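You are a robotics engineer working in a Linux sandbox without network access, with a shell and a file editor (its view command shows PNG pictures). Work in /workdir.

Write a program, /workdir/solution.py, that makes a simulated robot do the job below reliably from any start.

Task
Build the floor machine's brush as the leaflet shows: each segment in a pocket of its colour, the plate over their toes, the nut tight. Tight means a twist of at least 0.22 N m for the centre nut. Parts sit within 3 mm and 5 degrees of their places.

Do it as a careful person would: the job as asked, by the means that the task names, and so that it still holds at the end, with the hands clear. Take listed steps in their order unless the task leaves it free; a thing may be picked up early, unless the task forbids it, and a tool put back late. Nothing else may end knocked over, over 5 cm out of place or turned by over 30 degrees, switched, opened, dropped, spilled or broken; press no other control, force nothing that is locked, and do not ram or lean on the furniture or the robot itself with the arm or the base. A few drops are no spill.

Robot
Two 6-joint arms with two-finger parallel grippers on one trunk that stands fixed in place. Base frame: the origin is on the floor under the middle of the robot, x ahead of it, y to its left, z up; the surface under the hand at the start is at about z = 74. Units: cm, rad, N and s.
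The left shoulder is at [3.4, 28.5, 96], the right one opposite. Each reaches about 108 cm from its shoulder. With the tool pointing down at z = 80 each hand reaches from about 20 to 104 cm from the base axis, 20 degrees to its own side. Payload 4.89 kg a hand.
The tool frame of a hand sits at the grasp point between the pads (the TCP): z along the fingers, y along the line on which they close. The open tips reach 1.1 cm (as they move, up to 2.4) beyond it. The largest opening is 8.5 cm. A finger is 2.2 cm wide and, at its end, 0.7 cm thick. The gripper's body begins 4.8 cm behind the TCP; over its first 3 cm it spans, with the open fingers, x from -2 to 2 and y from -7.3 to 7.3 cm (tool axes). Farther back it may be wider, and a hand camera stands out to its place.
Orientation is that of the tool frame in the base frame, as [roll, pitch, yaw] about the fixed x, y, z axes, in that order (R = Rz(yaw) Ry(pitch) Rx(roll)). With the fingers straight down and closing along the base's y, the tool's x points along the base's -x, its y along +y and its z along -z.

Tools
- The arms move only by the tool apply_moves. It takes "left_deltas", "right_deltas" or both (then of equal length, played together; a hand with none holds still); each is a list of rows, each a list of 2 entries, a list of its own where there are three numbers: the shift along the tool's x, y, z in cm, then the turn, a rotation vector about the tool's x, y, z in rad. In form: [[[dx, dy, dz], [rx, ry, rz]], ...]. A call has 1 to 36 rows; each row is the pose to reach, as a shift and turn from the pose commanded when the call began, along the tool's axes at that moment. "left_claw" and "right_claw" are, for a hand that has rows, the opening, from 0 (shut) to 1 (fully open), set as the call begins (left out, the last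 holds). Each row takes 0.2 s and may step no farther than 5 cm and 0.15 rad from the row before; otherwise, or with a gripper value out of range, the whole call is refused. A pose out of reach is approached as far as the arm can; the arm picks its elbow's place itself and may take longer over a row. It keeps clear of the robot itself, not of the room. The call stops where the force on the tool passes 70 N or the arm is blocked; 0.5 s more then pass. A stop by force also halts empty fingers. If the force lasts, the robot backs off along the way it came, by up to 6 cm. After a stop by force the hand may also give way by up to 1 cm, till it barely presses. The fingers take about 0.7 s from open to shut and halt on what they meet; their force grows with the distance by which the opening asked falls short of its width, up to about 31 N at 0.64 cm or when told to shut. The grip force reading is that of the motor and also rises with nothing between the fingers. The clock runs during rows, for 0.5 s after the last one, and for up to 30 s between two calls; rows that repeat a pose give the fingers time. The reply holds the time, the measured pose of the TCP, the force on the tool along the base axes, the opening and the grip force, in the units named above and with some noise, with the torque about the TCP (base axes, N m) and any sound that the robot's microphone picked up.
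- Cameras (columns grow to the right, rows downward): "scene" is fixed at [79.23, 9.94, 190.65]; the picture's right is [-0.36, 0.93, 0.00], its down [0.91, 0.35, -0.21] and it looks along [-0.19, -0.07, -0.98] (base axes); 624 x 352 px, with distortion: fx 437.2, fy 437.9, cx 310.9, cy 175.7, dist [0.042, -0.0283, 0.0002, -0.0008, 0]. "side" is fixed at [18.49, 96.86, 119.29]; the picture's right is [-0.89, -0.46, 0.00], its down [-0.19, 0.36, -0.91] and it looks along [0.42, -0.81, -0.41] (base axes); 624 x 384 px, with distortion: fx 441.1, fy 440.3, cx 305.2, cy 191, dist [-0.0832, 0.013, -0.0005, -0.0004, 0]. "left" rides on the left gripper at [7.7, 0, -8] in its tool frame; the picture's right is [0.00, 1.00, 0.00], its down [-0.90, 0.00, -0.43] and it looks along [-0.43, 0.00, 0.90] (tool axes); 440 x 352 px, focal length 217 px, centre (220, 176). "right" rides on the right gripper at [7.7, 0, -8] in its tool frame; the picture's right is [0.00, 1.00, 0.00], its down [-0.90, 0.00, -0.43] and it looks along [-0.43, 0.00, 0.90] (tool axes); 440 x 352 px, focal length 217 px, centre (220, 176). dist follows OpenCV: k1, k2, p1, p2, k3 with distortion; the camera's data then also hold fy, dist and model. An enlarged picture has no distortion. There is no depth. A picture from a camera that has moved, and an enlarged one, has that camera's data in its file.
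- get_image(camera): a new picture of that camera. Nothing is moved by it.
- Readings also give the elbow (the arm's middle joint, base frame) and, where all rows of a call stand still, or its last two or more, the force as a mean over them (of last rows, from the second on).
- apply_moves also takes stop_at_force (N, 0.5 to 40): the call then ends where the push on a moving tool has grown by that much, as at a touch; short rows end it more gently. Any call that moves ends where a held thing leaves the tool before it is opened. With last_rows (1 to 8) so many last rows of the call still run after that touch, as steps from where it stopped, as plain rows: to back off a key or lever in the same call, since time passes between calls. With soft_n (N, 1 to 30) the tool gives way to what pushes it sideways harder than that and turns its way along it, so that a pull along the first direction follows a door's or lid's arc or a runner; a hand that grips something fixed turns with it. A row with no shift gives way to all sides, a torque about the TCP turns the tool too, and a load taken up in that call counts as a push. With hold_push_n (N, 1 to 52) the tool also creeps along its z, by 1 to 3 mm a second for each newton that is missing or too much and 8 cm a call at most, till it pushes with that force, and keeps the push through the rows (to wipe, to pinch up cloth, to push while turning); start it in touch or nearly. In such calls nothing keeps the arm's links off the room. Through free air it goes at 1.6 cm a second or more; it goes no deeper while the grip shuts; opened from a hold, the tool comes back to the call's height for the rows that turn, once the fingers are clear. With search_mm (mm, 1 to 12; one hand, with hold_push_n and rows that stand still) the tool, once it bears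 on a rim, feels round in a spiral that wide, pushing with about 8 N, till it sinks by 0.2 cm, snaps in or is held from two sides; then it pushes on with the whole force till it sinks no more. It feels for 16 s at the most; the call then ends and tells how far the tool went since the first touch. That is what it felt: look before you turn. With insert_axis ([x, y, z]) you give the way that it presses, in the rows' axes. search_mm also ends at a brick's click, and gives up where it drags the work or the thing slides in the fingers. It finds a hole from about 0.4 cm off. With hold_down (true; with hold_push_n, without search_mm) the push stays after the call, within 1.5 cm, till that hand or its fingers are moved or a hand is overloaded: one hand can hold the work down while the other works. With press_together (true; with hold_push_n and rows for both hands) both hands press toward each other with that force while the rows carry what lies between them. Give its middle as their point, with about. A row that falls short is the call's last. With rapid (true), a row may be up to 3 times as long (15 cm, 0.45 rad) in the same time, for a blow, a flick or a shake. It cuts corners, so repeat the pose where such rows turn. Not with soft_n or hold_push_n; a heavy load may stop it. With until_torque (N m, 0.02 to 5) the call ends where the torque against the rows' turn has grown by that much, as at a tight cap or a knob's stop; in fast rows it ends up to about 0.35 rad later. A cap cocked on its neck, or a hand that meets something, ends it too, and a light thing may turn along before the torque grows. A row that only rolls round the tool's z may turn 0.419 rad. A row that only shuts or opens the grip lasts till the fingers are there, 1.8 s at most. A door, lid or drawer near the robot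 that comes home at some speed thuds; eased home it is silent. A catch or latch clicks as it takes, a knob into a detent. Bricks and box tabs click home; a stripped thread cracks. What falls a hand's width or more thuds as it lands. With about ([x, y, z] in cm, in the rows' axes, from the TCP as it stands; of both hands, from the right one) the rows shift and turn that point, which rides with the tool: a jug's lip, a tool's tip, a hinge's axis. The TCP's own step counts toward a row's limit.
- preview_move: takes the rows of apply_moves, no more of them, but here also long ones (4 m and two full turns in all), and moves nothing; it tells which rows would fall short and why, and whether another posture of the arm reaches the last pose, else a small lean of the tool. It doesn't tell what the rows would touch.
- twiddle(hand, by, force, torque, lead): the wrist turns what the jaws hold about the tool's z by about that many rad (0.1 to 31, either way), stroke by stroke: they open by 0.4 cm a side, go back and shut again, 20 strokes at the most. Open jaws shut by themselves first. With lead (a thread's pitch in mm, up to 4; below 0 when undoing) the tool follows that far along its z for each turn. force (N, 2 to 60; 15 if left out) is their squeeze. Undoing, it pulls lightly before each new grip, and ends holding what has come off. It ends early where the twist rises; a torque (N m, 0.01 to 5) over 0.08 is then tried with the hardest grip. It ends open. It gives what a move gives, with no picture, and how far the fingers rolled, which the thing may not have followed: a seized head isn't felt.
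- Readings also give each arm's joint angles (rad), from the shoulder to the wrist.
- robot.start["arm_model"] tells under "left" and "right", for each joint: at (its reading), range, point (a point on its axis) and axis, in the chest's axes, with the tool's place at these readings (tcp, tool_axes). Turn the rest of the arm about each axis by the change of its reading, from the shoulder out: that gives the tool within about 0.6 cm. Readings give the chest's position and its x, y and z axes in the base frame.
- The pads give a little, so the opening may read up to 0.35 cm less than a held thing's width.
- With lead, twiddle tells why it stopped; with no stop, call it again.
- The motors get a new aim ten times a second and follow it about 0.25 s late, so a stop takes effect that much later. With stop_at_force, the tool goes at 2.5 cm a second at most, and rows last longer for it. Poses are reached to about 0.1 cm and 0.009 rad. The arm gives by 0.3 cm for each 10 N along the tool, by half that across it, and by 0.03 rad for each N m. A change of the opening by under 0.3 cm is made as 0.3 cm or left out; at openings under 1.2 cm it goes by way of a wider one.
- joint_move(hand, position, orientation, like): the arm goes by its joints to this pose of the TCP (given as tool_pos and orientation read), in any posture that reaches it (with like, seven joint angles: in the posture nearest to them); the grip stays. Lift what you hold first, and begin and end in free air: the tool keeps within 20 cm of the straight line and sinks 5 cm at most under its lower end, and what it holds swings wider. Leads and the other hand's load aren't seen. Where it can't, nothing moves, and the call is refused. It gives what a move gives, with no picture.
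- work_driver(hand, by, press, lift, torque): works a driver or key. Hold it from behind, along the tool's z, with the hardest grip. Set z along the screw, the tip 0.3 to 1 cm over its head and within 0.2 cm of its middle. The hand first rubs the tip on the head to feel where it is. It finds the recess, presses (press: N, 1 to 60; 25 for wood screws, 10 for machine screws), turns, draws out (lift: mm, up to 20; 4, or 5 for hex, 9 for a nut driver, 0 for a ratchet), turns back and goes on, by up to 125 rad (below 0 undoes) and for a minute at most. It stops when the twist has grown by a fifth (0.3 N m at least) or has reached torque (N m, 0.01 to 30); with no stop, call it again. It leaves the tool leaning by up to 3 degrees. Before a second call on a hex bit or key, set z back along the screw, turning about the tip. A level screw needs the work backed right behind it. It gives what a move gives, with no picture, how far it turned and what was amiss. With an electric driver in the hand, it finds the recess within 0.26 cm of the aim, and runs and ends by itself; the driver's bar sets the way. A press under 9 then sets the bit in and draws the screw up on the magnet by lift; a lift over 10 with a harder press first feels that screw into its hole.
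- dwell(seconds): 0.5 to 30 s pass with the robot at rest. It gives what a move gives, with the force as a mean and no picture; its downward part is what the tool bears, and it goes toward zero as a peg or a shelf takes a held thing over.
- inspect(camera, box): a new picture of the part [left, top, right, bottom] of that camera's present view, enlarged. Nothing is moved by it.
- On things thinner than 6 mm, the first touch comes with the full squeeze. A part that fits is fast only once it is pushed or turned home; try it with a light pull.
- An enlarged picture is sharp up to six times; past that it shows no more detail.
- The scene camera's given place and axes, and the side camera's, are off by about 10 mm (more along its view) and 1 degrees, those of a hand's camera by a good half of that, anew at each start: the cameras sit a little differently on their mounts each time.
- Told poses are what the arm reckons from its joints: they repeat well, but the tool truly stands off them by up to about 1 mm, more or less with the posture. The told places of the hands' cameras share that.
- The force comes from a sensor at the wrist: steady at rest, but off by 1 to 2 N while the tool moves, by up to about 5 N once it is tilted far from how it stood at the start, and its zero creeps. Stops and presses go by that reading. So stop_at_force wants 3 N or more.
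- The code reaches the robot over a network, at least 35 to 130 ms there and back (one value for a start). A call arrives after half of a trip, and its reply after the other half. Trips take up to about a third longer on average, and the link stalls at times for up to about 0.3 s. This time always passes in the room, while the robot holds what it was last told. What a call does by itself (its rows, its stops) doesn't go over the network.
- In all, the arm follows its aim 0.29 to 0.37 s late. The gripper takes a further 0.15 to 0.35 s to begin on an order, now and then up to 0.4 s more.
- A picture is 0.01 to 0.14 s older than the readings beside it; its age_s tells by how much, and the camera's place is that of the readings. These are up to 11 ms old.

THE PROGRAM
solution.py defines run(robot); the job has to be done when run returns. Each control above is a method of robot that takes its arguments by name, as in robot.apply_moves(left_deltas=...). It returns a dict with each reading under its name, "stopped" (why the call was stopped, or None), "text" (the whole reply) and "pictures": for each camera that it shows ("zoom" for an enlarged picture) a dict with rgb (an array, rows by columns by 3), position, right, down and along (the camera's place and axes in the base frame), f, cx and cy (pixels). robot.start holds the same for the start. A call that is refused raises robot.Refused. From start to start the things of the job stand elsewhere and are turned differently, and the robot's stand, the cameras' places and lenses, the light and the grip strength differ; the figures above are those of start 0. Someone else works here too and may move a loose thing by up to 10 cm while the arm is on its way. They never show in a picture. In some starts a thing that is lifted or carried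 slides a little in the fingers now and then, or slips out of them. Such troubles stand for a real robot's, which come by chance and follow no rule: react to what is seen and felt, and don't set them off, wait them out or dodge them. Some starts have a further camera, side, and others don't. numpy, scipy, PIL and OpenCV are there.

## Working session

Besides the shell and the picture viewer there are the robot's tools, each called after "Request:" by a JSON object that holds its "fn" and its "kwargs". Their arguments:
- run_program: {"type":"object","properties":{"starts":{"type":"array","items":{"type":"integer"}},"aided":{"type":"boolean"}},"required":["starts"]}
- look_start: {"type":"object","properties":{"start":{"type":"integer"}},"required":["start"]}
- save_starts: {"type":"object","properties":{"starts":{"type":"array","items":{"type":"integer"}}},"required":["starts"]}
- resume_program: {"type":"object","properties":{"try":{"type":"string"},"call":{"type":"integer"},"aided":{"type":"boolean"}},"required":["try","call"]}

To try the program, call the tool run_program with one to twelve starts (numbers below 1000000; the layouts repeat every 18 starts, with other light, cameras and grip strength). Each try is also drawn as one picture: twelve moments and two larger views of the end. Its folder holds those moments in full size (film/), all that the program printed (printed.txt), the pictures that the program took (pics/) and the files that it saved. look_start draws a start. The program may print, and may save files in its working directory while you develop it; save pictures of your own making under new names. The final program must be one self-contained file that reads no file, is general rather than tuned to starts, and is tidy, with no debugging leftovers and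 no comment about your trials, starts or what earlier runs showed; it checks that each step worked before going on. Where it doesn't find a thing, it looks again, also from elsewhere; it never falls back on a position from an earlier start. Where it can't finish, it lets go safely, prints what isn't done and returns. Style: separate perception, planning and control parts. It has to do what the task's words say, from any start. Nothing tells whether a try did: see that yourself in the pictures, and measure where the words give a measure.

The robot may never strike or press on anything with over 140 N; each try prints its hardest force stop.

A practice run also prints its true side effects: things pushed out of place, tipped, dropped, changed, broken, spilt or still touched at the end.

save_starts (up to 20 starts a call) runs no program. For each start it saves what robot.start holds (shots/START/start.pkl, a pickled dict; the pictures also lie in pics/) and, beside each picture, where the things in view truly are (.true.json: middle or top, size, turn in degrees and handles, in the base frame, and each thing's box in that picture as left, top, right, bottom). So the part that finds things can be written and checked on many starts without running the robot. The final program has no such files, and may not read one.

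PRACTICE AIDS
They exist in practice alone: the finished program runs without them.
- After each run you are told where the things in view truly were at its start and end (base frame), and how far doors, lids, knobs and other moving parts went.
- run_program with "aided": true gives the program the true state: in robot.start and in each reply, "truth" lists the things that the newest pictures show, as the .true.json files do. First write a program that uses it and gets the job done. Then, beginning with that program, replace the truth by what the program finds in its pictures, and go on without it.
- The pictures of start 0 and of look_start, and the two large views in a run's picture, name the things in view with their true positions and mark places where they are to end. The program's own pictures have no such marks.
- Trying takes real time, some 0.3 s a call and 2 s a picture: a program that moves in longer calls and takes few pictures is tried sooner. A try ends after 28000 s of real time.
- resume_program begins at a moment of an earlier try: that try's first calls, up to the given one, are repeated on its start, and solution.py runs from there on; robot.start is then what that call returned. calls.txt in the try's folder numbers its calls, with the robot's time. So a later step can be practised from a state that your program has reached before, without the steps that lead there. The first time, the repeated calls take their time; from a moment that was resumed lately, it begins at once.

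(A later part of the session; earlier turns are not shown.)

```bash
cd /workdir && cat src/2_perception.py
```

```text
# ======================================================================================
# Perception
# ======================================================================================

CELL = 0.25
WORK_AREA = (20.0, 125.0, -75.0, 75.0)
ON_TABLE = (3.0, 3.0, 0, 0, 0, 0.5)
SEGMENT_POINTS = np.array(list(itertools.product(np.linspace(-4, 4, 9), (-1, 1), (0.5, 2.5, 4.5))))
CAMERA = make_pose((7.7, 0, -7.95), (0, -0.4456, 0)) @ level_pose(0, 0, 0, math.pi / 2)


def ramp(values, low, high):
    return np.clip((values - low) / (high - low), 0, 1)


def log_colours(rgb):
    return np.log(cv2.GaussianBlur(rgb.astype(np.float32), (0, 0), 0.8) + 6)


def table_tint(rgb):
    """The table's log colour in a wide picture, where it is the one large green surface."""
    logs = log_colours(rgb).reshape(-1, 3)
    green = logs[:, 1] - (logs[:, 0] + logs[:, 2]) / 2
    lit = (logs[:, 1] > math.log(45)) & (np.abs(logs[:, 0] - logs[:, 2]) < 0.5)
    return np.median(logs[lit & (green > np.percentile(green[lit], 92) - 0.05)], axis=0)


def material_maps(rgb, tint):
    """For each material, how surely (0 to 1) each pixel shows it."""
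    red, green, blue = np.moveaxis(log_colours(rgb) - tint.astype(np.float32), 2, 0)
    maps = {"red": ramp(red - green, 0.35, 0.85) * ramp(green - blue, 0.7, 0.4),
            "blue": ramp(blue - red, 0.2, 0.7),
            "brass": ramp(green - blue, 0.1, 0.5) * ramp(red - green, 0.05, 0.2),
            "dark": ramp(green, -0.35, -0.85)}
    plain = ramp(np.abs(red - blue), 0.65, 0.35)
    maps["table"] = ramp(green - (red + blue) / 2, -0.11, -0.02) * plain * ramp(green, -1.0, -0.65)
    maps["grey"] = (1 - maps["table"]) * (1 - maps["red"]) * (1 - maps["blue"])
    maps["black"] = maps["grey"] * np.maximum(maps["dark"], maps["brass"])
    maps["shade"] = ramp(green - cv2.GaussianBlur(green, (0, 0), 14), 0.0, -0.5)
    return maps


def inset_map(mask):
    """Each pixel's distance from the mask's edge or the picture's."""
    return cv2.distanceTransform(np.pad(mask[1:-1, 1:-1], 1), cv2.DIST_L2, 3)


class Picture:
    """One picture with its camera's geometry.

    `told` is the camera's pose as the robot gives it, and `tool` the pose of the hand that it rides on.
    """

    def __init__(self, shot, tint, mount):
        rgb, self.f = shot["rgb"], shot["f"]
        self.centre = np.array([shot["cx"], shot["cy"]]) - 0.5
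        if shot.get("dist") is not None:
            lens = np.array([[self.f, 0, self.centre[0]], [0, shot.get("fy", self.f), self.centre[1]], [0, 0, 1]])
            ideal = lens.copy()
            ideal[1, 1] = self.f
            rgb = cv2.undistort(rgb, lens, np.asarray(shot["dist"], float), None, ideal)
        axes = np.column_stack([shot["right"], shot["down"], shot["along"]])
        self.told = make_pose(shot["position"], Rotation.from_matrix(axes).as_rotvec())
        self.pose, self.tool = self.told @ mount, self.told @ np.linalg.inv(CAMERA)
        self.maps = material_maps(rgb, tint)
        self.inset = inset_map(np.ones(rgb.shape[:2], np.uint8))

    def cover(self, shapes, margin=0.0):
        """The pixels that these placed shapes cover."""
        mask = np.zeros(self.inset.shape, np.uint8)
        for shape in shapes:
            depths = (shape.corners - self.pose[:3, 3]) @ self.pose[:3, 2] - 1
            ahead, behind = depths > 0, depths <= 0
            shares = (depths[ahead, None] / (depths[ahead, None] - depths[behind]))[..., None]
            cuts = shape.corners[ahead, None] * (1 - shares) + shape.corners[behind] * shares
            corners = np.vstack([shape.corners[ahead], cuts.reshape(-1, 3)])
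            if len(corners):
                hull = cv2.convexHull(np.round(self.project(corners)).astype(np.int32))
                cv2.fillConvexPoly(mask, hull, 1)
                scale = self.pixels_per_cm(shape.corners[ahead].mean(axis=0))
                cv2.polylines(mask, [hull], True, 1, 1 + int(2 * margin * scale))
        return mask > 0

    def without(self, shapes, margin=0.25):
        """The picture less what these placed shapes cover."""
        rest = copy.copy(self)
        rest.inset = np.minimum(self.inset, inset_map(np.uint8(~self.cover(shapes, margin))))
        return rest

    def project(self, points, camera=None):
        local = transform(np.linalg.inv(self.pose if camera is None else camera), points)
        return self.centre + self.f * local[..., :2] / np.maximum(local[..., 2:], 0.1)

    def shows(self, pixels, border=0):
        column, row = np.moveaxis(np.clip(pixels + 0.5, 0, np.array(self.inset.shape[::-1]) - 1).astype(int), -1, 0)
        return self.inset[row, column] > border

    def sample(self, image, pixels):
        """The image's values at a 2-d array of pixel places; 0 outside the picture."""
        return cv2.remap(image, np.clip(pixels, -9, 9999).astype(np.float32), None, cv2.INTER_LINEAR)

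    def pixels_per_cm(self, point):
        return self.f / max((point - self.pose[:3, 3]) @ self.pose[:3, 2], 1.0)


class PlanView:
    """A picture laid out on a level plane; rows run along the base's x, columns along its y."""

    def __init__(self, picture, height):
        self.picture, self.height, self.origin = picture, height, np.array(WORK_AREA[::2])
        x, y = np.meshgrid(np.arange(*WORK_AREA[:2], CELL), np.arange(*WORK_AREA[2:], CELL), indexing="ij")
        self.points = np.dstack([x, y, np.full_like(x, height)])
        self.pixels = picture.project(self.points)
        self.seen = picture.shows(self.pixels).astype(np.float32)

    def __getitem__(self, material):
        return self.picture.sample(self.picture.maps[material], self.pixels) * self.seen

    def ring_mean(self, image, inner, outer):
        """At each cell, the image's mean over the seen part of a ring around it, and that part's share."""
        steps = np.arange(-int(outer / CELL), int(outer / CELL) + 1) * CELL
        radii = np.hypot(*np.meshgrid(steps, steps))
        kernel = ((radii >= inner) & (radii <= outer)).astype(np.float32)
        total, share = (cv2.filter2D(layer, -1, kernel / kernel.sum(), borderType=cv2.BORDER_CONSTANT)
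                        for layer in (image, self.seen))
        return total / np.maximum(share, 0.05), share

    def silhouette(self, shapes, pose, corner=(0, 0), size=None):
        """The cells that a thing covers, in a window of the view."""
        mask, eye = np.zeros(size or self.seen.shape, np.uint8), self.picture.pose[:3, 3]
        for shape in shapes:
            rays = transform(pose, shape.corners) - eye
            cast = eye[:2] + rays[:, :2] * (self.height - eye[2]) / np.minimum(rays[:, 2:], -1.0)
            cells = ((cast - self.origin) / CELL - corner)[:, ::-1]
            cv2.fillConvexPoly(mask, cv2.convexHull(np.round(cells * 16).astype(np.int32)), 1, shift=4)
        return mask


def best_cell(scores):
    return np.unravel_index(np.argmax(scores), scores.shape)


# ---- Fitting a thing's outline to the edges in pictures ----

def outline_samples(picture, shapes, pose):
    """Yields, for each shape, visible points on its outline (in the thing's frame) and their outward normals."""
    pixels = [picture.project(transform(pose, shape.corners)).astype(np.float32) for shape in shapes]
    hulls = [cv2.convexHull(corners, returnPoints=False).ravel() for corners in pixels]
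    scale = picture.pixels_per_cm(pose[:3, 3])
    sides = []
    for corners, hull in zip(pixels, hulls):
        along = corners[np.roll(hull, -1)] - corners[hull]
        normals = along[:, ::-1] * (1, -1) / np.maximum(np.linalg.norm(along, axis=1, keepdims=True), 1e-6)
        sides.append((normals, np.sum(normals * corners[hull], axis=1), np.linalg.norm(along, axis=1)))
    for index, (shape, hull) in enumerate(zip(shapes, hulls)):
        if len(hull) < 3:
            continue
        normals, _, lengths = sides[index]
        ends = np.cumsum(lengths)
        places = np.linspace(0, ends[-1], int(np.clip(ends[-1] / max(2.5, 0.12 * scale), 12, 300)), endpoint=False)
        side = np.searchsorted(ends, places, side="right")
        part = (1 - (ends[side] - places) / lengths[side])[:, None]
        points = shape.corners[hull[side]] * (1 - part) + shape.corners[np.roll(hull, -1)[side]] * part
        spots = picture.project(transform(pose, points))
        keep = picture.shows(spots, 4)
        for other, (other_normals, offsets, _) in zip(shapes, sides):
            if other is not shape and other.name != "rim":
                margin = 1 + scale * (other.sigma if other.sigma > shape.sigma else 0)
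                keep &= np.max(spots @ other_normals.T - offsets, axis=1) > margin
        if keep.any():
            yield shape, points[keep], normals[side][keep]


def find_edges(picture, shape, spots, normals, reach):
    """How far out along each normal the shape's edge lies (pixels), and whether one was found."""
    step, span = 0.5, 5
    offsets = np.arange(-int(reach / step) - span, int(reach / step) + span + 1) * step
    lines = spots[:, None] + normals[:, None] * offsets[None, :, None]
    inside = picture.sample(picture.maps[shape.inside], lines)
    outside = picture.sample(picture.maps[shape.outside], lines) if shape.outside else 1 - inside
    kernel = np.r_[np.ones(span), 0, -np.ones(span)].astype(np.float32)[None] / (2 * span)
    response = cv2.filter2D((inside - outside) * picture.shows(lines), -1, kernel)[:, span - 1:1 - span]
    offsets = offsets[span - 1:1 - span]
    peak = 1 + np.argmax((response * (1 - 0.3 * (offsets / reach) ** 2))[:, 1:-1], axis=1)
    before, here, after = (response[np.arange(len(spots)), peak + k] for k in (-1, 0, 1))
    fraction = np.clip(0.5 * (after - before) / np.maximum(2 * here - before - after, 1e-4), -1, 1)
    return offsets[peak] + step * fraction, here > (0.52 if shape.outside == "table" else 0.35)


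@dataclass
class Fit:
    """A fitted pose; for each shape, how many outline points were looked for and how many agree."""

    pose: np.ndarray
    sought: dict
    agreed: dict

    def support(self, *names):
        """The share of these shapes' visible outline that lies on edges of the picture."""
        sought, agreed = (sum(n for name, n in counts.items() if name.startswith(names))
                          for counts in (self.sought, self.agreed))
        return agreed / max(sought, 8)


def fit_outline(pictures, shapes, guess, freedom, reach=1.0):
    """Moves a thing from `guess` till its outline lies on the pictures' edges, sought within `reach`.

    `freedom` is the expected error of the guess along and about the thing's axes; 0 holds one fixed.
    """
    free = np.flatnonzero(freedom)
    prior = np.diag(1 / np.asarray(freedom, float)[free] ** 2)
    change = np.zeros(6)

    def moved(by):
        return guess @ make_pose(by[:3], by[3:])

    for width in reach * np.array([1, 1, 0.6, 0.35, 0.2, 0.12, 0.12]):
        pose, nudged = moved(change), [moved(change + 1e-4 * np.eye(6)[axis]) for axis in free]
        normal_matrix, gradient = prior.copy(), -prior @ change[free]
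        sought, agreed = {}, {}
        for picture in pictures:
            for shape, points, normals in outline_samples(picture, shapes, pose):
                world = transform(pose, points)
                spots, scale = picture.project(world), picture.pixels_per_cm(world.mean(axis=0))
                sigma = math.hypot(shape.sigma * scale, 0.3)
                window = max(width * scale, 2.5 * sigma, 3.0)
                misses, found = find_edges(picture, shape, spots, normals, window)
                slopes = np.column_stack([np.sum((picture.project(transform(other, points)) - spots) * normals, axis=1)
                                          for other in nudged]) / 1e-4
                weights = found / (1 + (misses / max(0.35 * window, sigma)) ** 2) ** 2 / sigma ** 2
                normal_matrix += slopes.T @ (slopes * weights[:, None])
                gradient += slopes.T @ (weights * misses)
                close = found & (np.abs(misses) < max(2 * sigma, 0.08 * scale, 1.2))
                sought[shape.name] = sought.get(shape.name, 0) + len(points)
                agreed[shape.name] = agreed.get(shape.name, 0) + int(close.sum())
        change[free] += np.linalg.solve(normal_matrix, gradient)
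    return Fit(moved(change), sought, agreed)


# ---- Finding things ----

def find_disc(picture, height):
    """The disc's pose, roughly: a large round patch on the table with red and blue spokes. Or None."""
    view = PlanView(picture, height)
    table = view["table"]
    within, share = view.ring_mean(table, 0, DISC_RADIUS - 0.5)
    beside, _ = view.ring_mean(table, DISC_RADIUS + 0.5, DISC_RADIUS + 2)
    scores = (beside - 4 * within) * (share > 0.6)
    cell = best_cell(scores)
    offsets = view.points[..., :2] - view.points[cell][:2]
    spokes = np.abs(np.linalg.norm(offsets, axis=2) - MARK_RADIUS) < 2.5
    angles = np.arctan2(offsets[spokes][:, 1], offsets[spokes][:, 0])
    wave = np.mean((view["red"] - view["blue"])[spokes] * np.exp(4j * angles))
    if scores[cell] < 0.3 or abs(wave) < 0.04:
        return None
    return level_pose(*view.points[cell], np.angle(wave) / 4)


def find_leaflet(pictures, table):
    """The leaflet's pose, from where its lower edge and sides stand out against the table. Or None."""
    lower = [((0, v, 0), (-1, 0, 0)) for v in np.linspace(-19, 19, 10)]
    sides = [((u * LEAFLET_SLANT, side * LEAFLET_HALF_WIDTH, u * LEAFLET_HEIGHT), (0, side, 0))
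             for u in np.linspace(0.04, 0.3, 5) for side in (-1, 1)]
    points, outward = (np.array(column, float) for column in zip(*lower, *sides))
    places = np.array(list(itertools.product(np.arange(55, 120, 1.0), np.arange(-45, 45, 1.0), [table])))
    best, best_score = None, 0.45
    for yaw in np.radians(np.arange(-24, 25, 4)):
        turn, edges = level_pose(0, 0, 0, yaw), 0.0
        for picture in pictures:
            inner, outer = (picture.project(places[:, None] + transform(turn, points + 1.2 * way * outward))
                            for way in (-1, 1))
            edges = np.maximum(edges, picture.sample(1 - picture.maps["table"] - picture.maps["dark"], inner)
                               * picture.sample(picture.maps["table"], outer))
        scores = edges.mean(axis=1)
        if scores.max() > best_score:
            best, best_score = level_pose(*places[scores.argmax()], yaw), scores.max()
    return None if best is None else fit_outline(pictures, [LEAFLET_BOARD], best, (2, 2, 0, 0, 0, 0.1), 2.0).pose


def find_plate(picture, floor):
    view = PlanView(picture, floor + 0.3)
    within, share = view.ring_mean(view["grey"], 0, PLATE_RADIUS - 0.4)
    beside, _ = view.ring_mean(view["table"], PLATE_RADIUS + 0.3, PLATE_RADIUS + 1.3)
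    scores = (beside - 3 * (1 - within)) * (share > 0.9)
    cell = best_cell(scores)
    if scores[cell] < 0.3:
        return []
    fit = fit_outline([picture], [PLATE_RIM], level_pose(*view.points[cell][:2], floor), (2, 2, 0, 0, 0, 0))
    return [Part("plate", fit.pose, fit.support("rim") + scores[cell])] if fit.support("rim") > 0.5 else []


def find_nut(picture, floor):
    view = PlanView(picture, floor + NUT_HEIGHT)
    brass, _ = view.ring_mean(view["brass"], 0, BRASS_RADIUS + 0.1)
    body, share = view.ring_mean(view["grey"] * (1 - view["brass"]), 0.9, 1.5)
    dark, _ = view.ring_mean(view["dark"], 0.9, 1.5)
    beside, _ = view.ring_mean(view["table"] + view["red"] + view["blue"], 3.0, 4.0)
    scores = brass * body * (0.3 + dark) * ramp(beside, 0.3, 0.7) * (share > 0.9)
    cell = best_cell(scores)
    if scores[cell] < 0.04:
        return []
    fit = fit_outline([picture], shapes_of("nut"), level_pose(*view.points[cell][:2], floor), (1, 1, 0, 0, 0, 0), 0.5)
    return [Part("nut", fit.pose, fit.support("body") + scores[cell])] if fit.support("body") > 0.3 else []


def rough_segments(view, blob, cell, shapes, floor):
    """The two poses near this cell in which a segment best covers the blob and little beside it."""
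    half, slack = 36, 12
    wide = half + slack
    window = np.pad(view.seen * (2.0 * blob - 1), wide)[cell[0]:cell[0] + 2 * wide + 1, cell[1]:cell[1] + 2 * wide + 1]
    tries = []
    for yaw in np.arange(12) * math.pi / 12:
        pose = level_pose(*view.points[cell][:2], floor, yaw)
        cover = view.silhouette(shapes, pose, np.array(cell) - half, (2 * half + 1,) * 2).astype(np.float32)
        template = 1.4 * cover - 0.4 * cv2.dilate(cover, np.ones((7, 7), np.uint8))
        scores = cv2.matchTemplate(window.astype(np.float32), template, cv2.TM_CCORR)
        tries.append((scores.max(), shifted(pose, (*(np.array(best_cell(scores)) - slack) * CELL, 0))))
    first, *others = [pose for _, pose in sorted(tries, key=lambda entry: -entry[0])]
    return first, next(pose for pose in others if abs(wrap(yaw_of(pose) - yaw_of(first), math.pi)) > 0.6)


def rate_segment(view, blob, colour, guess):
    """The segment fitted from this guess and rated by its cover and edges, or None if the picture belies it."""
    shapes = segment_shapes(colour)
    fit = fit_outline([view.picture], shapes, guess, ON_TABLE, 1.2)
    cover = view.silhouette(shapes, fit.pose)
    halo = cv2.dilate(cover, np.ones((7, 7), np.uint8))
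    overlap = np.sum(cover & blob) / max(np.sum((cover | (blob & halo)) * view.seen), 1)
    in_view = np.mean(view.picture.shows(view.picture.project(transform(fit.pose, SEGMENT_POINTS))))
    rating = overlap + 0.3 * fit.support("block", "toe") + 0.5 * in_view
    return Part(colour, fit.pose, rating) if rating > 1.33 and in_view > 0.6 else None


def find_segments(picture, colour, floor):
    view = PlanView(picture, floor + 2)
    blob = cv2.morphologyEx((view[colour] > 0.5).astype(np.uint8), cv2.MORPH_CLOSE, np.ones((3, 3), np.uint8))
    labels, stats = cv2.connectedComponentsWithStats(blob)[1:3]
    blob &= stats[labels, cv2.CC_STAT_AREA] * CELL ** 2 < 250
    near_table, _ = view.ring_mean(view["table"], 4, 16)
    thickness = cv2.distanceTransform(blob, cv2.DIST_L2, 3) * CELL * (near_table > 0.15)
    rated = []
    for _ in range(14):
        cell = best_cell(thickness)
        if thickness[cell] < 1.05:
            break
        for rough in rough_segments(view, blob, cell, segment_shapes(colour), floor):
            rated += filter(None, (rate_segment(view, blob, colour, guess)
                                   for guess in (rough, rough @ level_pose(2 * BLOCK_MIDDLE, 0, 0, math.pi))))
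        cv2.circle(thickness, (int(cell[1]), int(cell[0])), int(4.5 / CELL), 0, -1)
    found, taken = [], np.zeros_like(blob)
    for part in sorted(rated, key=lambda part: -part.rating):
        cover = view.silhouette(segment_shapes(colour), part.pose)
        if np.sum(cover & taken) < 0.3 * np.sum(cover):
            found.append(part)
            taken |= cover
    return found


def find_parts(picture, kind, floor):
    if kind in COLOURS:
        return find_segments(picture, kind, floor)
    return (find_plate if kind == "plate" else find_nut)(picture, floor)


def is_gone(picture, part):
    """Whether the picture shows bare table where the part should be."""
    pixels = picture.project(part.middle + cylinder(1.2, 0.0, sides=8))[None]
    return bool(picture.shows(pixels, 3).all() and picture.sample(picture.maps["table"], pixels).min() > 0.6)


def is_in_place(picture, part):
    """Whether the picture shows a segment's colour nearly all over the place where it should be."""
    cover = picture.cover(part.shapes) & (picture.inset > 0)
    return bool(cover.any() and picture.maps[part.kind][cover].mean() > 0.6)


# ---- Finding a part that may lie anyhow ----

def tumbled_shapes(kind):
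    """The shapes by which a part is known whatever lies behind it; the first has its material."""
    return {"plate": [replace(PLATE_RIM, outside=None), PLATE_HOLE],
            "nut": [replace(NUT_BODY, inside="black", outside=None), NUT_RING]}.get(kind) or segment_shapes(kind)


class Evidence:
    """What one picture tells of a lost part.

    It speaks for a place that shows the part's material where nothing known accounts for that, and
    against a place that shows something else and is not screened by a known thing.
    """

    def __init__(self, picture, kind, known):
        material = tumbled_shapes(kind)[0].inside
        expected, self.screen = np.zeros((2, *picture.inset.shape), np.float32)
        for shape in sorted(known, key=lambda shape: (round(shape.corners[:, 2].max()), shape.inside == material)):
            cover = picture.cover([shape], 0.35 * (shape.inside == material))
            expected[cover], self.screen[cover] = shape.inside == material, shape.corners[:, 2].max()
        shown, visible = picture.maps[material], picture.inset > 0
        self.pro = cv2.morphologyEx(shown * (1 - expected) * visible, cv2.MORPH_OPEN, np.ones((3, 3), np.uint8))
        self.con = (1 - shown) * visible
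        self.picture = picture.without([shape for shape in known if shape.inside == material and kind in COLOURS])
        self.blurred = np.dstack([cv2.GaussianBlur(self.pro, (0, 0), 2), cv2.GaussianBlur(self.con, (0, 0), 2), self.screen])

    def weigh(self, points):
        """From -1 to 1, how well the part could be at each of a 2-d array of points."""
        pro, con, screen = np.moveaxis(self.picture.sample(self.blurred, self.picture.project(points)), -1, 0)
        return pro - con * (points[..., 2] > screen - 0.3)

    def rays(self, around, random, count=24):
        """The directions of some lines of sight that speak for the part near this point."""
        picture = self.picture
        pixels = np.argwhere(self.pro > 0.5)[:, ::-1]
        pixels = pixels[np.linalg.norm(pixels - picture.project(around), axis=1) < 7 * picture.pixels_per_cm(around)]
        pixels = random.permutation(pixels)[:count]
        return np.column_stack([(pixels - picture.centre) / picture.f, np.ones(len(pixels))]) @ picture.pose[:3, :3].T

    def rate(self, part):
        """How much of what speaks for the part there it covers, less what speaks against it, up to 1."""
        cover = self.picture.cover(part.shapes)
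        nearby = self.pro[self.picture.cover(part.shapes, 1.2)].sum()
        against = self.con[cover & (self.screen < part.middle[2] + 0.3)].sum()
        return (self.pro[cover].sum() - against) / max(nearby, 0.25 * cover.sum(), 1)

    def spots(self, floor, disc):
        """The two places on the table or the disc that speak most for the part."""
        view = PlanView(self.picture, floor + 2)
        near_table, _ = view.ring_mean(view["table"], 3, 9)
        on_disc = np.linalg.norm(view.points - disc[:3, 3], axis=2) < DISC_RADIUS
        pro = self.picture.sample(self.pro, view.pixels)
        scores = (view.ring_mean(pro, 0, 1.3)[0] + 0.3 * view.ring_mean(pro, 0, 3.5)[0]) * ((near_table > 0.25) | on_disc)
        found = []
        while len(found) < 2 and scores.max() > 0.6:
            found.append(view.points[best_cell(scores)])
            scores[np.linalg.norm(view.points - found[-1], axis=2) < 7] = 0
        return found


def sift_poses(evidences, kind, around, floor):
    """A few unlike poses near a point that suit the evidence best, found by many random descents at once."""
    random, middle = np.random.default_rng(0), middle_of(kind)
    corners = np.vstack([shape.corners for shape in shapes_of(kind)]) - middle
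    ends = corners[random.integers(len(corners), size=(2, 48))]
    points = 0.94 * np.vstack([corners[::math.ceil(len(corners) / 24)], 0.7 * ends[0] + 0.3 * ends[1]])

    half = np.quantile(np.abs(corners), 0.8, axis=0)
    sights = [(evidence.picture.pose[:3, 3], ray) for evidence in evidences for ray in evidence.rays(around, random)]
    if not sights:
        return []
    eyes, rays = np.transpose(sights, (1, 0, 2))

    def score(turns, places):
        axes = turns.as_matrix()
        spread = points @ axes.transpose(0, 2, 1) + places[:, None]
        suited = np.mean([evidence.weigh(spread) for evidence in evidences], axis=(0, 2))
        slopes = rays @ axes + 1e-9
        passing, within = (places[:, None] - eyes) @ axes / slopes, half / np.abs(slopes)
        missed = (passing - within).max(axis=2) - (passing + within).min(axis=2)
        covered = np.mean(1 / (1 + np.maximum(missed, 0)), axis=1)
        return suited + covered - 0.5 * np.maximum(floor - spread[..., 2].min(axis=1), 0)

    turns = Rotation.from_quat(random.normal(size=(2400, 4)))
    places = around + random.normal(size=(len(turns), 3)) * 2.5
    scores = score(turns, places)
    for stride in np.geomspace(1.6, 0.15, 48):
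        steps = random.normal(size=(2, len(scores), 3)) * stride
        new_turns, new_places = Rotation.from_rotvec(0.25 * steps[0]) * turns, places + 0.6 * steps[1]
        new_scores = score(new_turns, new_places)
        better = new_scores > scores
        scores = np.maximum(scores, new_scores)
        keep = np.argsort(-scores)[:math.ceil(0.93 * len(scores))]
        turns = Rotation.from_quat(np.where(better[:, None], new_turns.as_quat(), turns.as_quat())[keep])
        places, scores = np.where(better[:, None], new_places, places)[keep], scores[keep]
    poses, axes = [], slice(0 if kind in COLOURS else 2, 3)
    for turn, place in zip(turns.as_rotvec(), places):
        pose = make_pose(place, turn)
        if all(np.abs(np.diag(relative(other, pose))[axes]).min() < 0.95 or spacing(other, pose) > 1 for other in poses):
            poses.append(pose)
    flips = math.pi * np.vstack([np.zeros(3), np.eye(3)])[:4 if kind in COLOURS else 2]
    return [pose @ make_pose(turn=flip) @ make_pose(-middle) for pose in poses[:4] for flip in flips]


def fit_tumbled(evidences, kind, guess):
    """The part fitted to several pictures with all six freedoms, and rated by its cover and edges."""
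    pictures, shapes = [evidence.picture for evidence in evidences], tumbled_shapes(kind)
    fit = fit_outline(pictures, shapes, guess, (1, 1, 1, 0.3, 0.3, 0.3), 0.8)
    part = Part(kind, fit.pose, surveyed=True, fallen=True)
    part.rating = np.mean([evidence.rate(part) for evidence in evidences]) + 0.3 * fit.support("block", "toe", "hole", "ring")
    return part


def locate_part(evidences, kind, around, floor):
    """The part that several pictures show near a point, however it lies. Or None."""
    guesses = sift_poses(evidences, kind, around, floor)
    best = max((fit_tumbled(evidences, kind, guess) for guess in guesses), key=lambda part: part.rating, default=None)
    return best if best and best.rating > 0.6 else None


# ---- Measuring closely ----

def calibrate_camera(pictures, discs):
    """A hand camera's true pose in its told frame, from pictures of the empty disc and its rough pose in each.

    Returns that pose, the disc's pose, and the remaining misfit in pixels.
    """
    marks = np.array([mark_shape(pocket).corners.mean(axis=0) for pocket in POCKETS])
    sightings = []
    for picture, disc in zip(pictures, discs):
        fit = fit_outline([picture], disc_shapes(), disc, (2, 2, 2, 0.03, 0.03, 0.2), 1.0)
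        fit = fit_outline([picture], disc_shapes()[1:], fit.pose, (1, 1, 1, 0.03, 0.03, 0.1), 0.3)
        seen = marks[[fit.support(f"mark {pocket}") > 0.6 for pocket in POCKETS]]
        sightings.append((picture, seen, picture.project(transform(fit.pose, seen))))

    def unpack(values):
        return make_pose(values[:3], values[3:6]), discs[0] @ level_pose(*values[6:])

    def misses(values):
        mount, disc = unpack(values)
        errors = [(picture.project(transform(disc, seen), picture.told @ mount) - pixels).ravel()
                  for picture, seen, pixels in sightings]
        return np.concatenate([*errors, 0.3 * values[:3] / 0.6, 0.3 * values[3:6] / 0.01])

    result = least_squares(misses, np.zeros(10))
    enough = sum(len(seen) >= 4 for _, seen, _ in sightings) >= 4
    return (*unpack(result.x), float(np.std(result.fun)) if enough else math.inf)


def fit_held(picture, kind, guess, freedom):
    """Fits a part in the hand to what shows of it there: a segment's near end, the plate's hole, the nut's ring."""
    shapes = {"plate": [PLATE_HOLE], "nut": [NUT_RING]}.get(kind) or segment_shapes(kind)
    return fit_outline([picture], shapes, guess, freedom, 0.5)
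```

```bash
cd /workdir && cat src/3_planning.py
```

```text
# ======================================================================================
# Planning
# ======================================================================================

FINGERS_DOWN = make_pose(turn=(math.pi, 0, 0))
PAD_HALF_WIDTH, PAD_THICKNESS = 1.1, 0.7
HELD_WIDTH = {"red": 3.0, "blue": 3.0, "plate": 3.2, "nut": 3.7}
TIP_HEIGHT = {"red": 0.9, "blue": 0.9, "plate": 0.55, "nut": 0.4}
LIFT = 8.0
LEAST_ROOM, AMPLE_ROOM = 0.3, 3.0
STEEPEST_LEAN = 1.07
ROW_SHIFT, ROW_TURN = 4.5, 0.13
RELAY_COST = 100.0


class Setback(Exception):
    """A step went wrong; it may be tried anew. `doubt` names a kind of part and a place to look for it."""

    def __init__(self, reason, doubt=None):
        super().__init__(reason)
        self.doubt = doubt


class Unfinished(Exception):
    """The job cannot go on."""


def other_side(side):
    return "left" if side == "right" else "right"


def lean_of(tool):
    """The angle between the fingers and straight down."""
    return math.acos(min(-tool[2, 2], 1.0))


class Linkage:
    """An arm's build, read from the robot's model of it."""

    def __init__(self, model, chest):
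        points, axes = transform(chest, model["point"]), np.asarray(model["axis"]) @ chest[:3, :3].T
        tool, across = transform(chest, model["tcp"]), axes[1]
        self.base = points[0]
        self.length = sum(np.linalg.norm(np.cross(points[b] - points[a], across)) for a, b in ((1, 3), (3, 4)))
        self.link = abs((points[4] - points[6]) @ axes[5])
        self.hand = abs((tool - points[5]) @ axes[6])
        self.offset = (points[6] - self.base) @ across
        self.roll_limit = model["range"][6][1]

    def posture(self, pose):
        """The azimuth of the arm's plane, the wrist's roll, and the place of the link behind the wrist."""
        wrist = pose[:3, 3] - self.hand * pose[:3, 2]
        out = wrist - self.base
        azimuth = math.atan2(out[1], out[0]) - math.asin(self.offset / max(math.hypot(*out[:2]), 20.0))
        link = unit(np.cross(pose[:3, 2], (-math.sin(azimuth), math.cos(azimuth), 0)))
        return azimuth, math.atan2(-link @ pose[:3, 1], -link @ pose[:3, 0]), wrist - self.link * link

    def spare(self, pose):
        """How far the pose lies within the arm's reach and its wrist's range, roughly in cm."""
        _, roll, knuckle = self.posture(pose)
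        span = math.sqrt(max(np.sum((knuckle - self.base) ** 2) - self.offset ** 2, 0))
        return min(1.5 * (self.length - span), span - 15, 12 * (self.roll_limit - 0.04 - abs(roll)))

    def glide(self, start, goal):
        """Poses one row apart from start to goal; the hand turns the way that the wrist's range allows."""
        tilts, headings = [], []
        for pose in (start, goal):
            axis = np.cross(-UP, pose[:3, 2])
            tilts.append(axis / np.sinc(lean_of(pose) / math.pi))
            natural = sum(self.posture(pose)[:2]) + math.pi
            headings.append(natural + wrap(yaw_of(make_pose(turn=-tilts[-1]) @ pose) - natural))
        ends = np.column_stack([(start[:3, 3], goal[:3, 3]), tilts, headings])
        change = ends[1] - ends[0]
        rows = math.ceil(max(np.linalg.norm(change[:3]) / ROW_SHIFT, 1e-6,
                             (np.linalg.norm(change[3:6]) + abs(change[6])) / ROW_TURN))
        return [make_pose(at[:3], at[3:6]) @ level_pose(0, 0, 0, at[6]) @ FINGERS_DOWN
                for at in np.linspace(*ends, rows + 1)[1:]]


@dataclass
class Grip:
    """A way to hold a part.

    `tool` is the hand's pose in the part's frame as the fingers close, and `held` once the part has
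    settled between them.
    """

    kind: str
    tool: np.ndarray
    held: np.ndarray
    width: float
    opening: float
    effort: float
    suits_assembly: bool = False

    def rests(self):
        """The poses over a level spot in which this grip can lay the part down: upright, or on its side."""
        closing, middle = self.held[:3, 1], middle_of(self.kind)
        sideways = np.array([0, 1, 0]) if self.kind in COLOURS else np.cross(closing, UP)
        corners = np.vstack([shape.corners for shape in shapes_of(self.kind)])
        balls, rests = hand_balls(self.width), []
        for up in (UP,) if self.kind == "plate" else (UP, sideways, -sideways):
            rest = make_pose(turn=np.cross(up, UP) * math.pi / 2)
            rest[:3, 3] = -np.r_[transform(rest, middle)[:2], transform(rest, corners)[:, 2].min()]
            clear = np.all(transform(rest @ self.held, balls[:, :3])[:, 2] > 1.2 * balls[:, 3])
            if abs(up @ closing) < 0.01 and lean_of(rest @ self.held) < STEEPEST_LEAN and clear:
                rests.append(rest)
        return rests


def top_grip(kind, heading, pitch=0.0, roll=0.0):
    """A grip from above on a segment's block, the plate's boss or the nut's rim."""
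    width = HELD_WIDTH[kind]

    def tool(roll):
        tips = (TIP_HEIGHT[kind] - 0.65 * (roll != 0 and kind in COLOURS) + PAD_HALF_WIDTH * abs(math.sin(pitch))
                + (width / 2 + PAD_THICKNESS) * abs(math.sin(roll)))
        return (level_pose(middle_of(kind)[0], 0, tips, heading) @ FINGERS_DOWN @ make_pose(turn=(0, pitch, 0))
                @ make_pose(turn=(roll, 0, 0)) @ make_pose((0, 0, -tip_reach(width))))

    return Grip(kind, tool(roll), tool(0.0), width, width + 2 + 4 * abs(roll), 20 * abs(pitch) + 35 * abs(roll),
                roll == 0 and (pitch == 0 or kind in COLOURS))


def top_grips(kind):
    headings = (0, math.pi) if kind in COLOURS else np.arange(16) * math.pi / 8
    leans = itertools.product((0, -0.12, 0.12, -0.24, 0.24, -0.36, 0.36), (0, -0.12, 0.12, -0.22, 0.22))
    grips = [top_grip(kind, heading, *lean) for lean in leans for heading in headings]
    return sorted(grips, key=lambda grip: grip.effort)


def tumble_grips(kind):
    """Grips from every side, for a part that has fallen."""
    if kind in COLOURS:
        spans = [((1, 0, 0), 7.4, (BLOCK_MIDDLE, 0, 3.2), 0)]
        spans += [(axis, width, middle_of(kind) + (along, 0, 0), 2 + abs(along))
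                  for axis, width in (((0, 1, 0), 2.7), ((0, 0, 1), SEGMENT_HEIGHT)) for along in (0, -2.5, 2.5)]
    elif kind == "nut":
        spans = [(axis, HELD_WIDTH[kind], (0, 0, height), 0)
                 for axis in cylinder(1, 0, sides=24)[:12] for height in (0.35, NUT_HEIGHT - 0.35)]
    else:
        return []
    grips = []
    for (axis, width, pinch, effort), way, (depth, shallow) in itertools.product(spans, (1, -1), ((0.4, 0), (-0.3, 8))):
        closing = way * np.array(axis, float)
        fingers = unit(np.cross(closing, (1, 0, 0) if abs(axis[2]) else UP))
        start = np.eye(4)
        start[:3] = np.column_stack([np.cross(closing, fingers), closing, fingers, pinch])
        for swing in np.radians(np.arange(0, 360, 7.5 if width > 7 else 15)):
            tool = start @ make_pose(turn=(0, swing, 0)) @ make_pose((0, 0, depth - tip_reach(width)))
            if kind in COLOURS or not shallow:
                grips.append(Grip(kind, tool, tool, width, min(width + 1.8, FULL_OPENING), 6 + effort + shallow))
    return grips


def hand_balls(opening, load=None):
    """Balls (x, y, z, radius) in the tool's frame that cover the hand, its camera and the part in it."""
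    half, tip = opening / 2, tip_reach(opening)
    finger = [(-0.55, half + 0.35, tip - 0.62, 0.6), (0.55, half + 0.35, tip - 0.62, 0.6),
              (0, half + 0.5, tip - 2.6, 1.0), (0, half + 1.6, tip - 5.5, 1.8), (0, min(half + 1.8, 5.2), -6.3, 2.2)]
    balls = [(x, side * y, z, radius) for x, y, z, radius in finger for side in (-1, 1)]
    balls += [(0, 0, -9, 4.3), (0, 0, -14, 4.5), (0, 0, -19, 5), (0, 0, -25, 6.5)]
    balls += [(7.9, 0, -9.2, 3.3), (5, 0, -12, 2.5)]
    if load is not None:
        if load.is_segment:
            centres, radius = list(itertools.product((-3, 0, 3), [0], (1.5, 3.6))), 1.6
        else:
            centres, radius = cylinder(4.2 if load.kind == "plate" else 1.1, 0.8, sides=10), 0.9
        balls += [(*centre, radius) for centre in transform(load.pose, centres)]
    return np.array(balls)


def gaps_to_part(part, points):
    length, width, height, rounding = {"plate": (0, 0, PLATE_HEIGHT, PLATE_RADIUS),
                                       "nut": (0, 0, NUT_HEIGHT, 1.9)}.get(part.kind, (9, 3, SEGMENT_HEIGHT, 0))
    local = transform(np.linalg.inv(part.pose), points) - (0, 0, height / 2)
    beyond = np.maximum(np.abs(local) - np.array([length, width, height]) / 2, 0)
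    return np.hypot(np.maximum(np.hypot(beyond[:, 0], beyond[:, 1]) - rounding, 0), beyond[:, 2])


@dataclass
class World:
    """What is known of the table and the things on it. `fitted` holds "plate" and "nut" once these are."""

    table: float = NOMINAL_TABLE
    disc: np.ndarray = None
    leaflet: np.ndarray = None
    loose: list = field(default_factory=list)
    filled: set = field(default_factory=set)
    fitted: set = field(default_factory=set)
    places: list = field(default_factory=list)

    def loose_of(self, kind):
        return [part for part in self.loose if part.kind == kind]

    def empty_pockets(self, colour):
        return [pocket for pocket in POCKETS if pocket_colour(pocket) == colour and pocket not in self.filled]

    def seated(self, pocket):
        return Part(pocket_colour(pocket), self.disc @ seat(pocket))

    def wanted(self, kind):
        """How many parts of this kind are still to be fitted."""
        return len(self.empty_pockets(kind)) if kind in COLOURS else int(kind not in self.fitted)

    def lacks(self, kind):
        return len(self.loose_of(kind)) < self.wanted(kind)

    def shapes(self, ignored=None):
        """The placed shapes of the disc and of all known parts."""
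        parts = [part for part in self.loose if part is not ignored]
        return placed(disc_shapes(self.filled), self.disc) + [shape for part in parts for shape in part.shapes]

    def note(self, part):
        """Takes in a part, unless one is known to lie there."""
        if all(np.linalg.norm(other.middle - part.middle) > 3 for other in self.loose):
            self.loose.append(part)
            self.places.append(part.pose[:2, 3])

    def note_surveyed(self, part):
        """Takes in a surveyed part: as being in its place, as standing on the table, or as fallen."""
        self.loose = [other for other in self.loose if np.linalg.norm(other.middle - part.middle) > 2.2]
        upright = part.pose[2, 2] > math.cos(0.13)
        for pocket in self.empty_pockets(part.kind):
            home = self.seated(pocket)
            if np.linalg.norm(home.middle - part.middle) < 0.22 and angle_between(home.pose, part.pose) < 0.13:
                self.filled.add(pocket)
                return
        if part.kind == "nut" and part.pose[2, 2] > 0.9:
            upright = True
        if upright and abs(part.pose[2, 3] - self.table) < 0.4:
            x, y = (part.middle - part.pose[:3, 0] * middle_of(part.kind)[0])[:2]
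            part = Part(part.kind, level_pose(x, y, self.table, yaw_of(part.pose)), surveyed=True)
        self.loose.append(replace(part, rating=math.inf))

    def gaps_to_floor(self, points):
        """Each point's distance from the table, the disc with its walls, the stud and the fitted plate."""
        gaps = points[:, 2] - self.table
        if self.disc is not None:
            tiers = [(DISC_RADIUS, WALL_HEIGHT), (STUD_RADIUS, STUD_HEIGHT)]
            tiers += [(PLATE_RADIUS, TOE_HEIGHT + 0.3), (BOSS_RADIUS, TOE_HEIGHT + PLATE_HEIGHT)] * len(self.fitted)
            out, up = np.linalg.norm(points[:, :2] - self.disc[:2, 3], axis=1), points[:, 2] - self.disc[2, 3]
            for radius, height in tiers:
                gaps = np.minimum(gaps, np.hypot(np.maximum(out - radius, 0), np.maximum(up - height, 0)))
        return gaps

    def gaps_to_leaflet(self, points):
        """Each point's distance from the leaflet and the wall behind it."""
        if self.leaflet is None:
            return np.full(len(points), np.inf)
        x, y, z = transform(np.linalg.inv(self.leaflet), points).T
        front = (LEAFLET_SLANT * z - LEAFLET_HEIGHT * x) / math.hypot(LEAFLET_SLANT, LEAFLET_HEIGHT)
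        profile, side = np.maximum(front, z - LEAFLET_HEIGHT), np.abs(y) - LEAFLET_HALF_WIDTH
        return np.minimum(np.hypot(np.maximum(profile, 0), np.maximum(side, 0)) - 0.7,
                          self.leaflet[0, 3] + LEAFLET_DEPTH - points[:, 0])

    def gaps_to_parts(self, points, ignored=None):
        """Each point's distance from the nearest loose or seated part."""
        parts = self.loose + [self.seated(pocket) for pocket in self.filled]
        near = [part for part in parts
                if part is not ignored and np.linalg.norm(points - part.pose[:3, 3], axis=1).min() < 18]
        return np.min([np.full(len(points), np.inf)] + [gaps_to_part(part, points) for part in near], axis=0)


@dataclass
class Plan:
    """One part's next journey: into a pocket, onto the stud, or, as a relay, to a free spot on the table.

    `rest` is the way in which it is to be laid down there.
    """

    cost: float
    side: str
    part: Part
    grip: Grip
    rest: np.ndarray
    pocket: int = None
    relay: bool = False

    @property
    def grasp(self):
        return self.part.pose @ self.grip.tool

    @property
    def hover(self):
        return self.grasp @ make_pose((0, 0, -LIFT))

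    @property
    def lifted(self):
        return shifted(self.grasp, LIFT * UP) if self.part.fallen else self.hover


class Planner:
    """Chooses arms, grips, viewpoints and routes that are within reach and clear of things."""

    def __init__(self, world, linkages):
        self.world, self.linkages = world, linkages
        self.top_grips = {kind: top_grips(kind) for kind in KINDS}
        self.tumble_grips = functools.cache(tumble_grips)

    def rest_pose(self, side):
        base = self.linkages[side].base
        return level_pose(base[0] + 30, base[1] * 1.25, self.world.table + 34, math.pi) @ FINGERS_DOWN

    def risen(self, side, pose, balls, height):
        """The pose lifted till all the balls are this high over the table, and drawn in if reach demands it."""
        linkage = self.linkages[side]
        lowest = np.min(transform(pose, balls[:, :3])[:, 2] - balls[:, 3])
        goal = shifted(pose, max(self.world.table + height - lowest, 0) * UP)
        inward = unit(linkage.base - goal[:3, 3]) * (1, 1, 0)
        return next((shifted(goal, back * inward) for back in range(8)
                     if linkage.spare(shifted(goal, back * inward)) > 0), goal)

    def room(self, side, pose, balls, ignored=None, height=-np.inf):
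        """The least of the arm's spare reach and the hand's distance from things, up to AMPLE_ROOM."""
        linkage, world = self.linkages[side], self.world
        spare = min(linkage.spare(pose), AMPLE_ROOM)
        if spare < LEAST_ROOM:
            return spare
        points, radii = np.vstack([transform(pose, balls[:, :3]), linkage.posture(pose)[2]]), np.r_[balls[:, 3], 6.5]
        over_floor = np.min(world.gaps_to_floor(points) - 1.15 * radii)
        if over_floor < 0:
            return over_floor
        resting = self.rest_pose(other_side(side))[:3, 3] + 12 * UP
        gaps = [world.gaps_to_leaflet(points), points[:, 2] - world.table - height,
                np.linalg.norm(points - resting, axis=1) - 18]
        return min(spare, np.min(gaps - radii), 0.5 + 2 * np.min(world.gaps_to_parts(points, ignored) - radii))

    def strain(self, side, poses, opening, ignored=None):
        """A cost that grows as the room at these poses shrinks; infinite where there is none."""
        cost, balls = 0.0, hand_balls(opening)
        for pose in poses:
            room = self.room(side, pose, balls, ignored)
            if room < LEAST_ROOM:
                return math.inf
            cost = max(cost, (AMPLE_ROOM - room) ** 2)
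        return cost

    def pick_cost(self, plan):
        cost = self.strain(plan.side, (plan.grasp, plan.hover), plan.grip.opening, plan.part)
        if plan.part.fallen and cost < math.inf:
            on_the_way = [plan.grasp @ make_pose((0, 0, -back)) for back in (2, 4.5)]
            cost = max(cost, self.strain(plan.side, on_the_way, plan.grip.opening, plan.part),
                       self.strain(plan.side, (plan.grasp, plan.lifted), plan.grip.width, plan.part))
        return cost

    def place_cost(self, side, place, grip, ignored=None):
        pose = place @ grip.held
        above = shifted(pose, (self.world.table + LIFT - place[2, 3]) * UP)
        return self.strain(side, (pose, above), min(grip.width + 1.3, FULL_OPENING), ignored)

    def stud_cost(self, side, part):
        above = shifted(self.world.disc, STUD_HEIGHT * UP)
        return min(self.place_cost(side, above, top_grip(part.kind, k * math.pi / 2), part) for k in range(4))

    def crossing_cost(self, side, part):
        return 0.05 * abs(part.pose[1, 3] - self.linkages[side].base[1])

    def direct_plan(self, part, pocket):
        """The cheapest way for one hand to take a standing part to its place, or None."""
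        best = None
        for side in self.linkages:
            onward = None if part.is_segment else self.stud_cost(side, part)
            for grip in (grip for grip in self.top_grips[part.kind] if grip.suits_assembly):
                if onward == math.inf or (best and grip.effort > best.cost):
                    break
                plan = Plan(grip.effort + self.crossing_cost(side, part), side, part, grip, grip.rests[0], pocket)
                plan.cost += self.pick_cost(plan)
                if plan.cost < math.inf:
                    plan.cost += self.place_cost(side, self.world.disc @ seat(pocket), grip) if onward is None else onward
                if plan.cost < (best.cost if best else math.inf):
                    best = plan
        return best

    def relay_plan(self, part, pocket):
        """The cheapest way to pick the part up at all, so as to set it down better, upright if it can be. Or None."""
        options = []
        for grip in self.top_grips[part.kind] + (self.tumble_grips(part.kind) if part.fallen else []):
            lean = lean_of(part.pose @ grip.tool)
            for rest in grip.rests if lean < STEEPEST_LEAN else ():
                effort = grip.effort + part.fallen * 8 * (lean ** 2 + lean_of(rest @ grip.held) ** 2)
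                options.append((RELAY_COST * (1 if rest[2, 2] > 0.5 else 2) + effort, grip, rest))
        best = None
        for (effort, grip, rest), side in itertools.product(sorted(options, key=lambda entry: entry[0]), self.linkages):
            if best and effort > best.cost:
                break
            plan = Plan(effort + self.crossing_cost(side, part), side, part, grip, rest, pocket, relay=True)
            plan.cost += self.pick_cost(plan)
            if plan.cost < (best.cost if best else math.inf):
                best = plan
        return best

    def plan(self, part, pocket):
        return (None if part.fallen else self.direct_plan(part, pocket)) or self.relay_plan(part, pocket)

    def next_plan(self, kind, busy_side):
        """What to do next for this kind of part, or None.

        Fallen parts come first. Else the pockets are shared out at least cost, and the arm at work goes on.
        """
        pockets = self.world.empty_pockets(kind) if kind in COLOURS else [None]
        rescues = (self.relay_plan(part, pockets[0] if part.kind == kind else None)
                   for part in self.world.loose if part.fallen)
        rescue = next(filter(None, rescues), None)
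        if rescue:
            return rescue
        parts = sorted(self.world.loose_of(kind), key=lambda part: -part.rating)[:len(pockets)]
        plans = {(part, pocket): self.plan(part, pocket) for part in parts for pocket in pockets}
        shares = ([plans[pair] for pair in zip(parts, order)] for order in itertools.permutations(pockets))
        share = min(shares, key=lambda share: sum(plan.cost if plan else 9 * RELAY_COST for plan in share))
        return min(filter(None, share), key=lambda plan: (plan.relay, plan.side != busy_side, plan.cost), default=None)

    def onward_cost(self, kind, pose, pocket):
        """What it would cost to take a part on from this pose on the table."""
        part = Part(kind, pose, fallen=pose[2, 2] < 0.5)
        if part.is_segment and pocket is None:
            pocket = self.world.empty_pockets(kind)[0]
        plan = self.relay_plan(part, pocket) if part.fallen else self.direct_plan(part, pocket)
        return plan.cost - part.fallen * RELAY_COST if plan else RELAY_COST

    def free_spot(self, plan):
        """The pose in which the hand can lay its part on the table so that it can be taken on from there. Or None."""
        world, near = self.world, plan.part.pose
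        hull = cv2.convexHull(np.array([*world.places, world.disc[:2, 3]], np.float32))
        points = np.array([(x, y, world.table + 1) for x in np.arange(*WORK_AREA[:2], 3.0)
                           for y in np.arange(*WORK_AREA[2:], 3.0) if cv2.pointPolygonTest(hull, (x, y), True) > -2])
        gaps = np.min([world.gaps_to_leaflet(points), world.gaps_to_parts(points),
                       np.linalg.norm(points[:, :2] - world.disc[:2, 3], axis=1) - DISC_RADIUS], axis=0)
        costs = 0.15 * np.linalg.norm(points - near[:3, 3], axis=1) + 2 * np.maximum(9 - gaps, 0)
        heading = yaw_of(near) - yaw_of(plan.rest)
        best, best_cost = None, math.inf
        for rank, index in enumerate(index for index in np.argsort(costs) if gaps[index] > 6):
            if costs[index] > best_cost or (rank > 24 and best_cost < RELAY_COST):
                break
            for turn in np.arange(-3, 5) * math.pi / 4:
                spot = level_pose(*points[index, :2], world.table, heading + turn) @ plan.rest
                cost = costs[index] + 0.3 * abs(turn) + self.place_cost(plan.side, spot, plan.grip)
                if cost < best_cost:
                    cost += self.onward_cost(plan.part.kind, spot, plan.pocket)
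                if cost < best_cost:
                    best, best_cost = spot, cost
        return best

    def viewpoint(self, side, target, distance, aim, like, balls):
        """A pose much like `like` whose camera has the target at this distance, `aim` off the fingers' direction."""
        lean_axis = unit(np.cross(target - self.linkages[side].base, UP))
        changes = itertools.product((0, 0.12, 0.25, 0.4, 0.55, 0.7), np.arange(-7, 9) * math.pi / 8, (1, 1.15, 1.35))
        best, best_cost = None, math.inf
        for effort, lean, turn, farther in sorted((10 * a + 3 * abs(b) + 12 * (c - 1), a, b, c) for a, b, c in changes):
            if effort > best_cost:
                break
            pose = make_pose(turn=lean * lean_axis) @ level_pose(0, 0, 0, turn) @ like
            sight = CAMERA[:3, 3] + distance * farther * np.array([-math.sin(aim), 0, math.cos(aim)])
            pose[:3, 3] = target - pose[:3, :3] @ sight
            room = self.room(side, pose, balls, height=4)
            if room > 2 * LEAST_ROOM and effort + (AMPLE_ROOM - room) ** 2 < best_cost:
                best, best_cost = pose, effort + (AMPLE_ROOM - room) ** 2
        if best is None:
            raise Setback("no place to look from")
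        return best

    def route(self, side, start, goal, balls):
        """Poses from start to goal: straight if that is clear, else drawn back toward the robot or higher."""
        needed = min(1.2, *(self.room(side, end, balls) - 0.25 for end in (start, goal)))
        farthest = max(start[0, 3], goal[0, 3])
        for rise, back in itertools.product((0, 3, 10), (0, 8, 16, 26, 38)):
            vias = [shifted(end, (min(farthest - back - end[0, 3], 0), 0, rise)) for end in (start, goal)]
            stops = [start, *vias, goal] if rise or back else [start, goal]
            poses = [pose for a, b in zip(stops, stops[1:]) for pose in self.linkages[side].glide(a, b)]
            if all(self.room(side, pose, balls) >= needed for pose in poses):
                return poses
        raise Setback("no clear way there")
```

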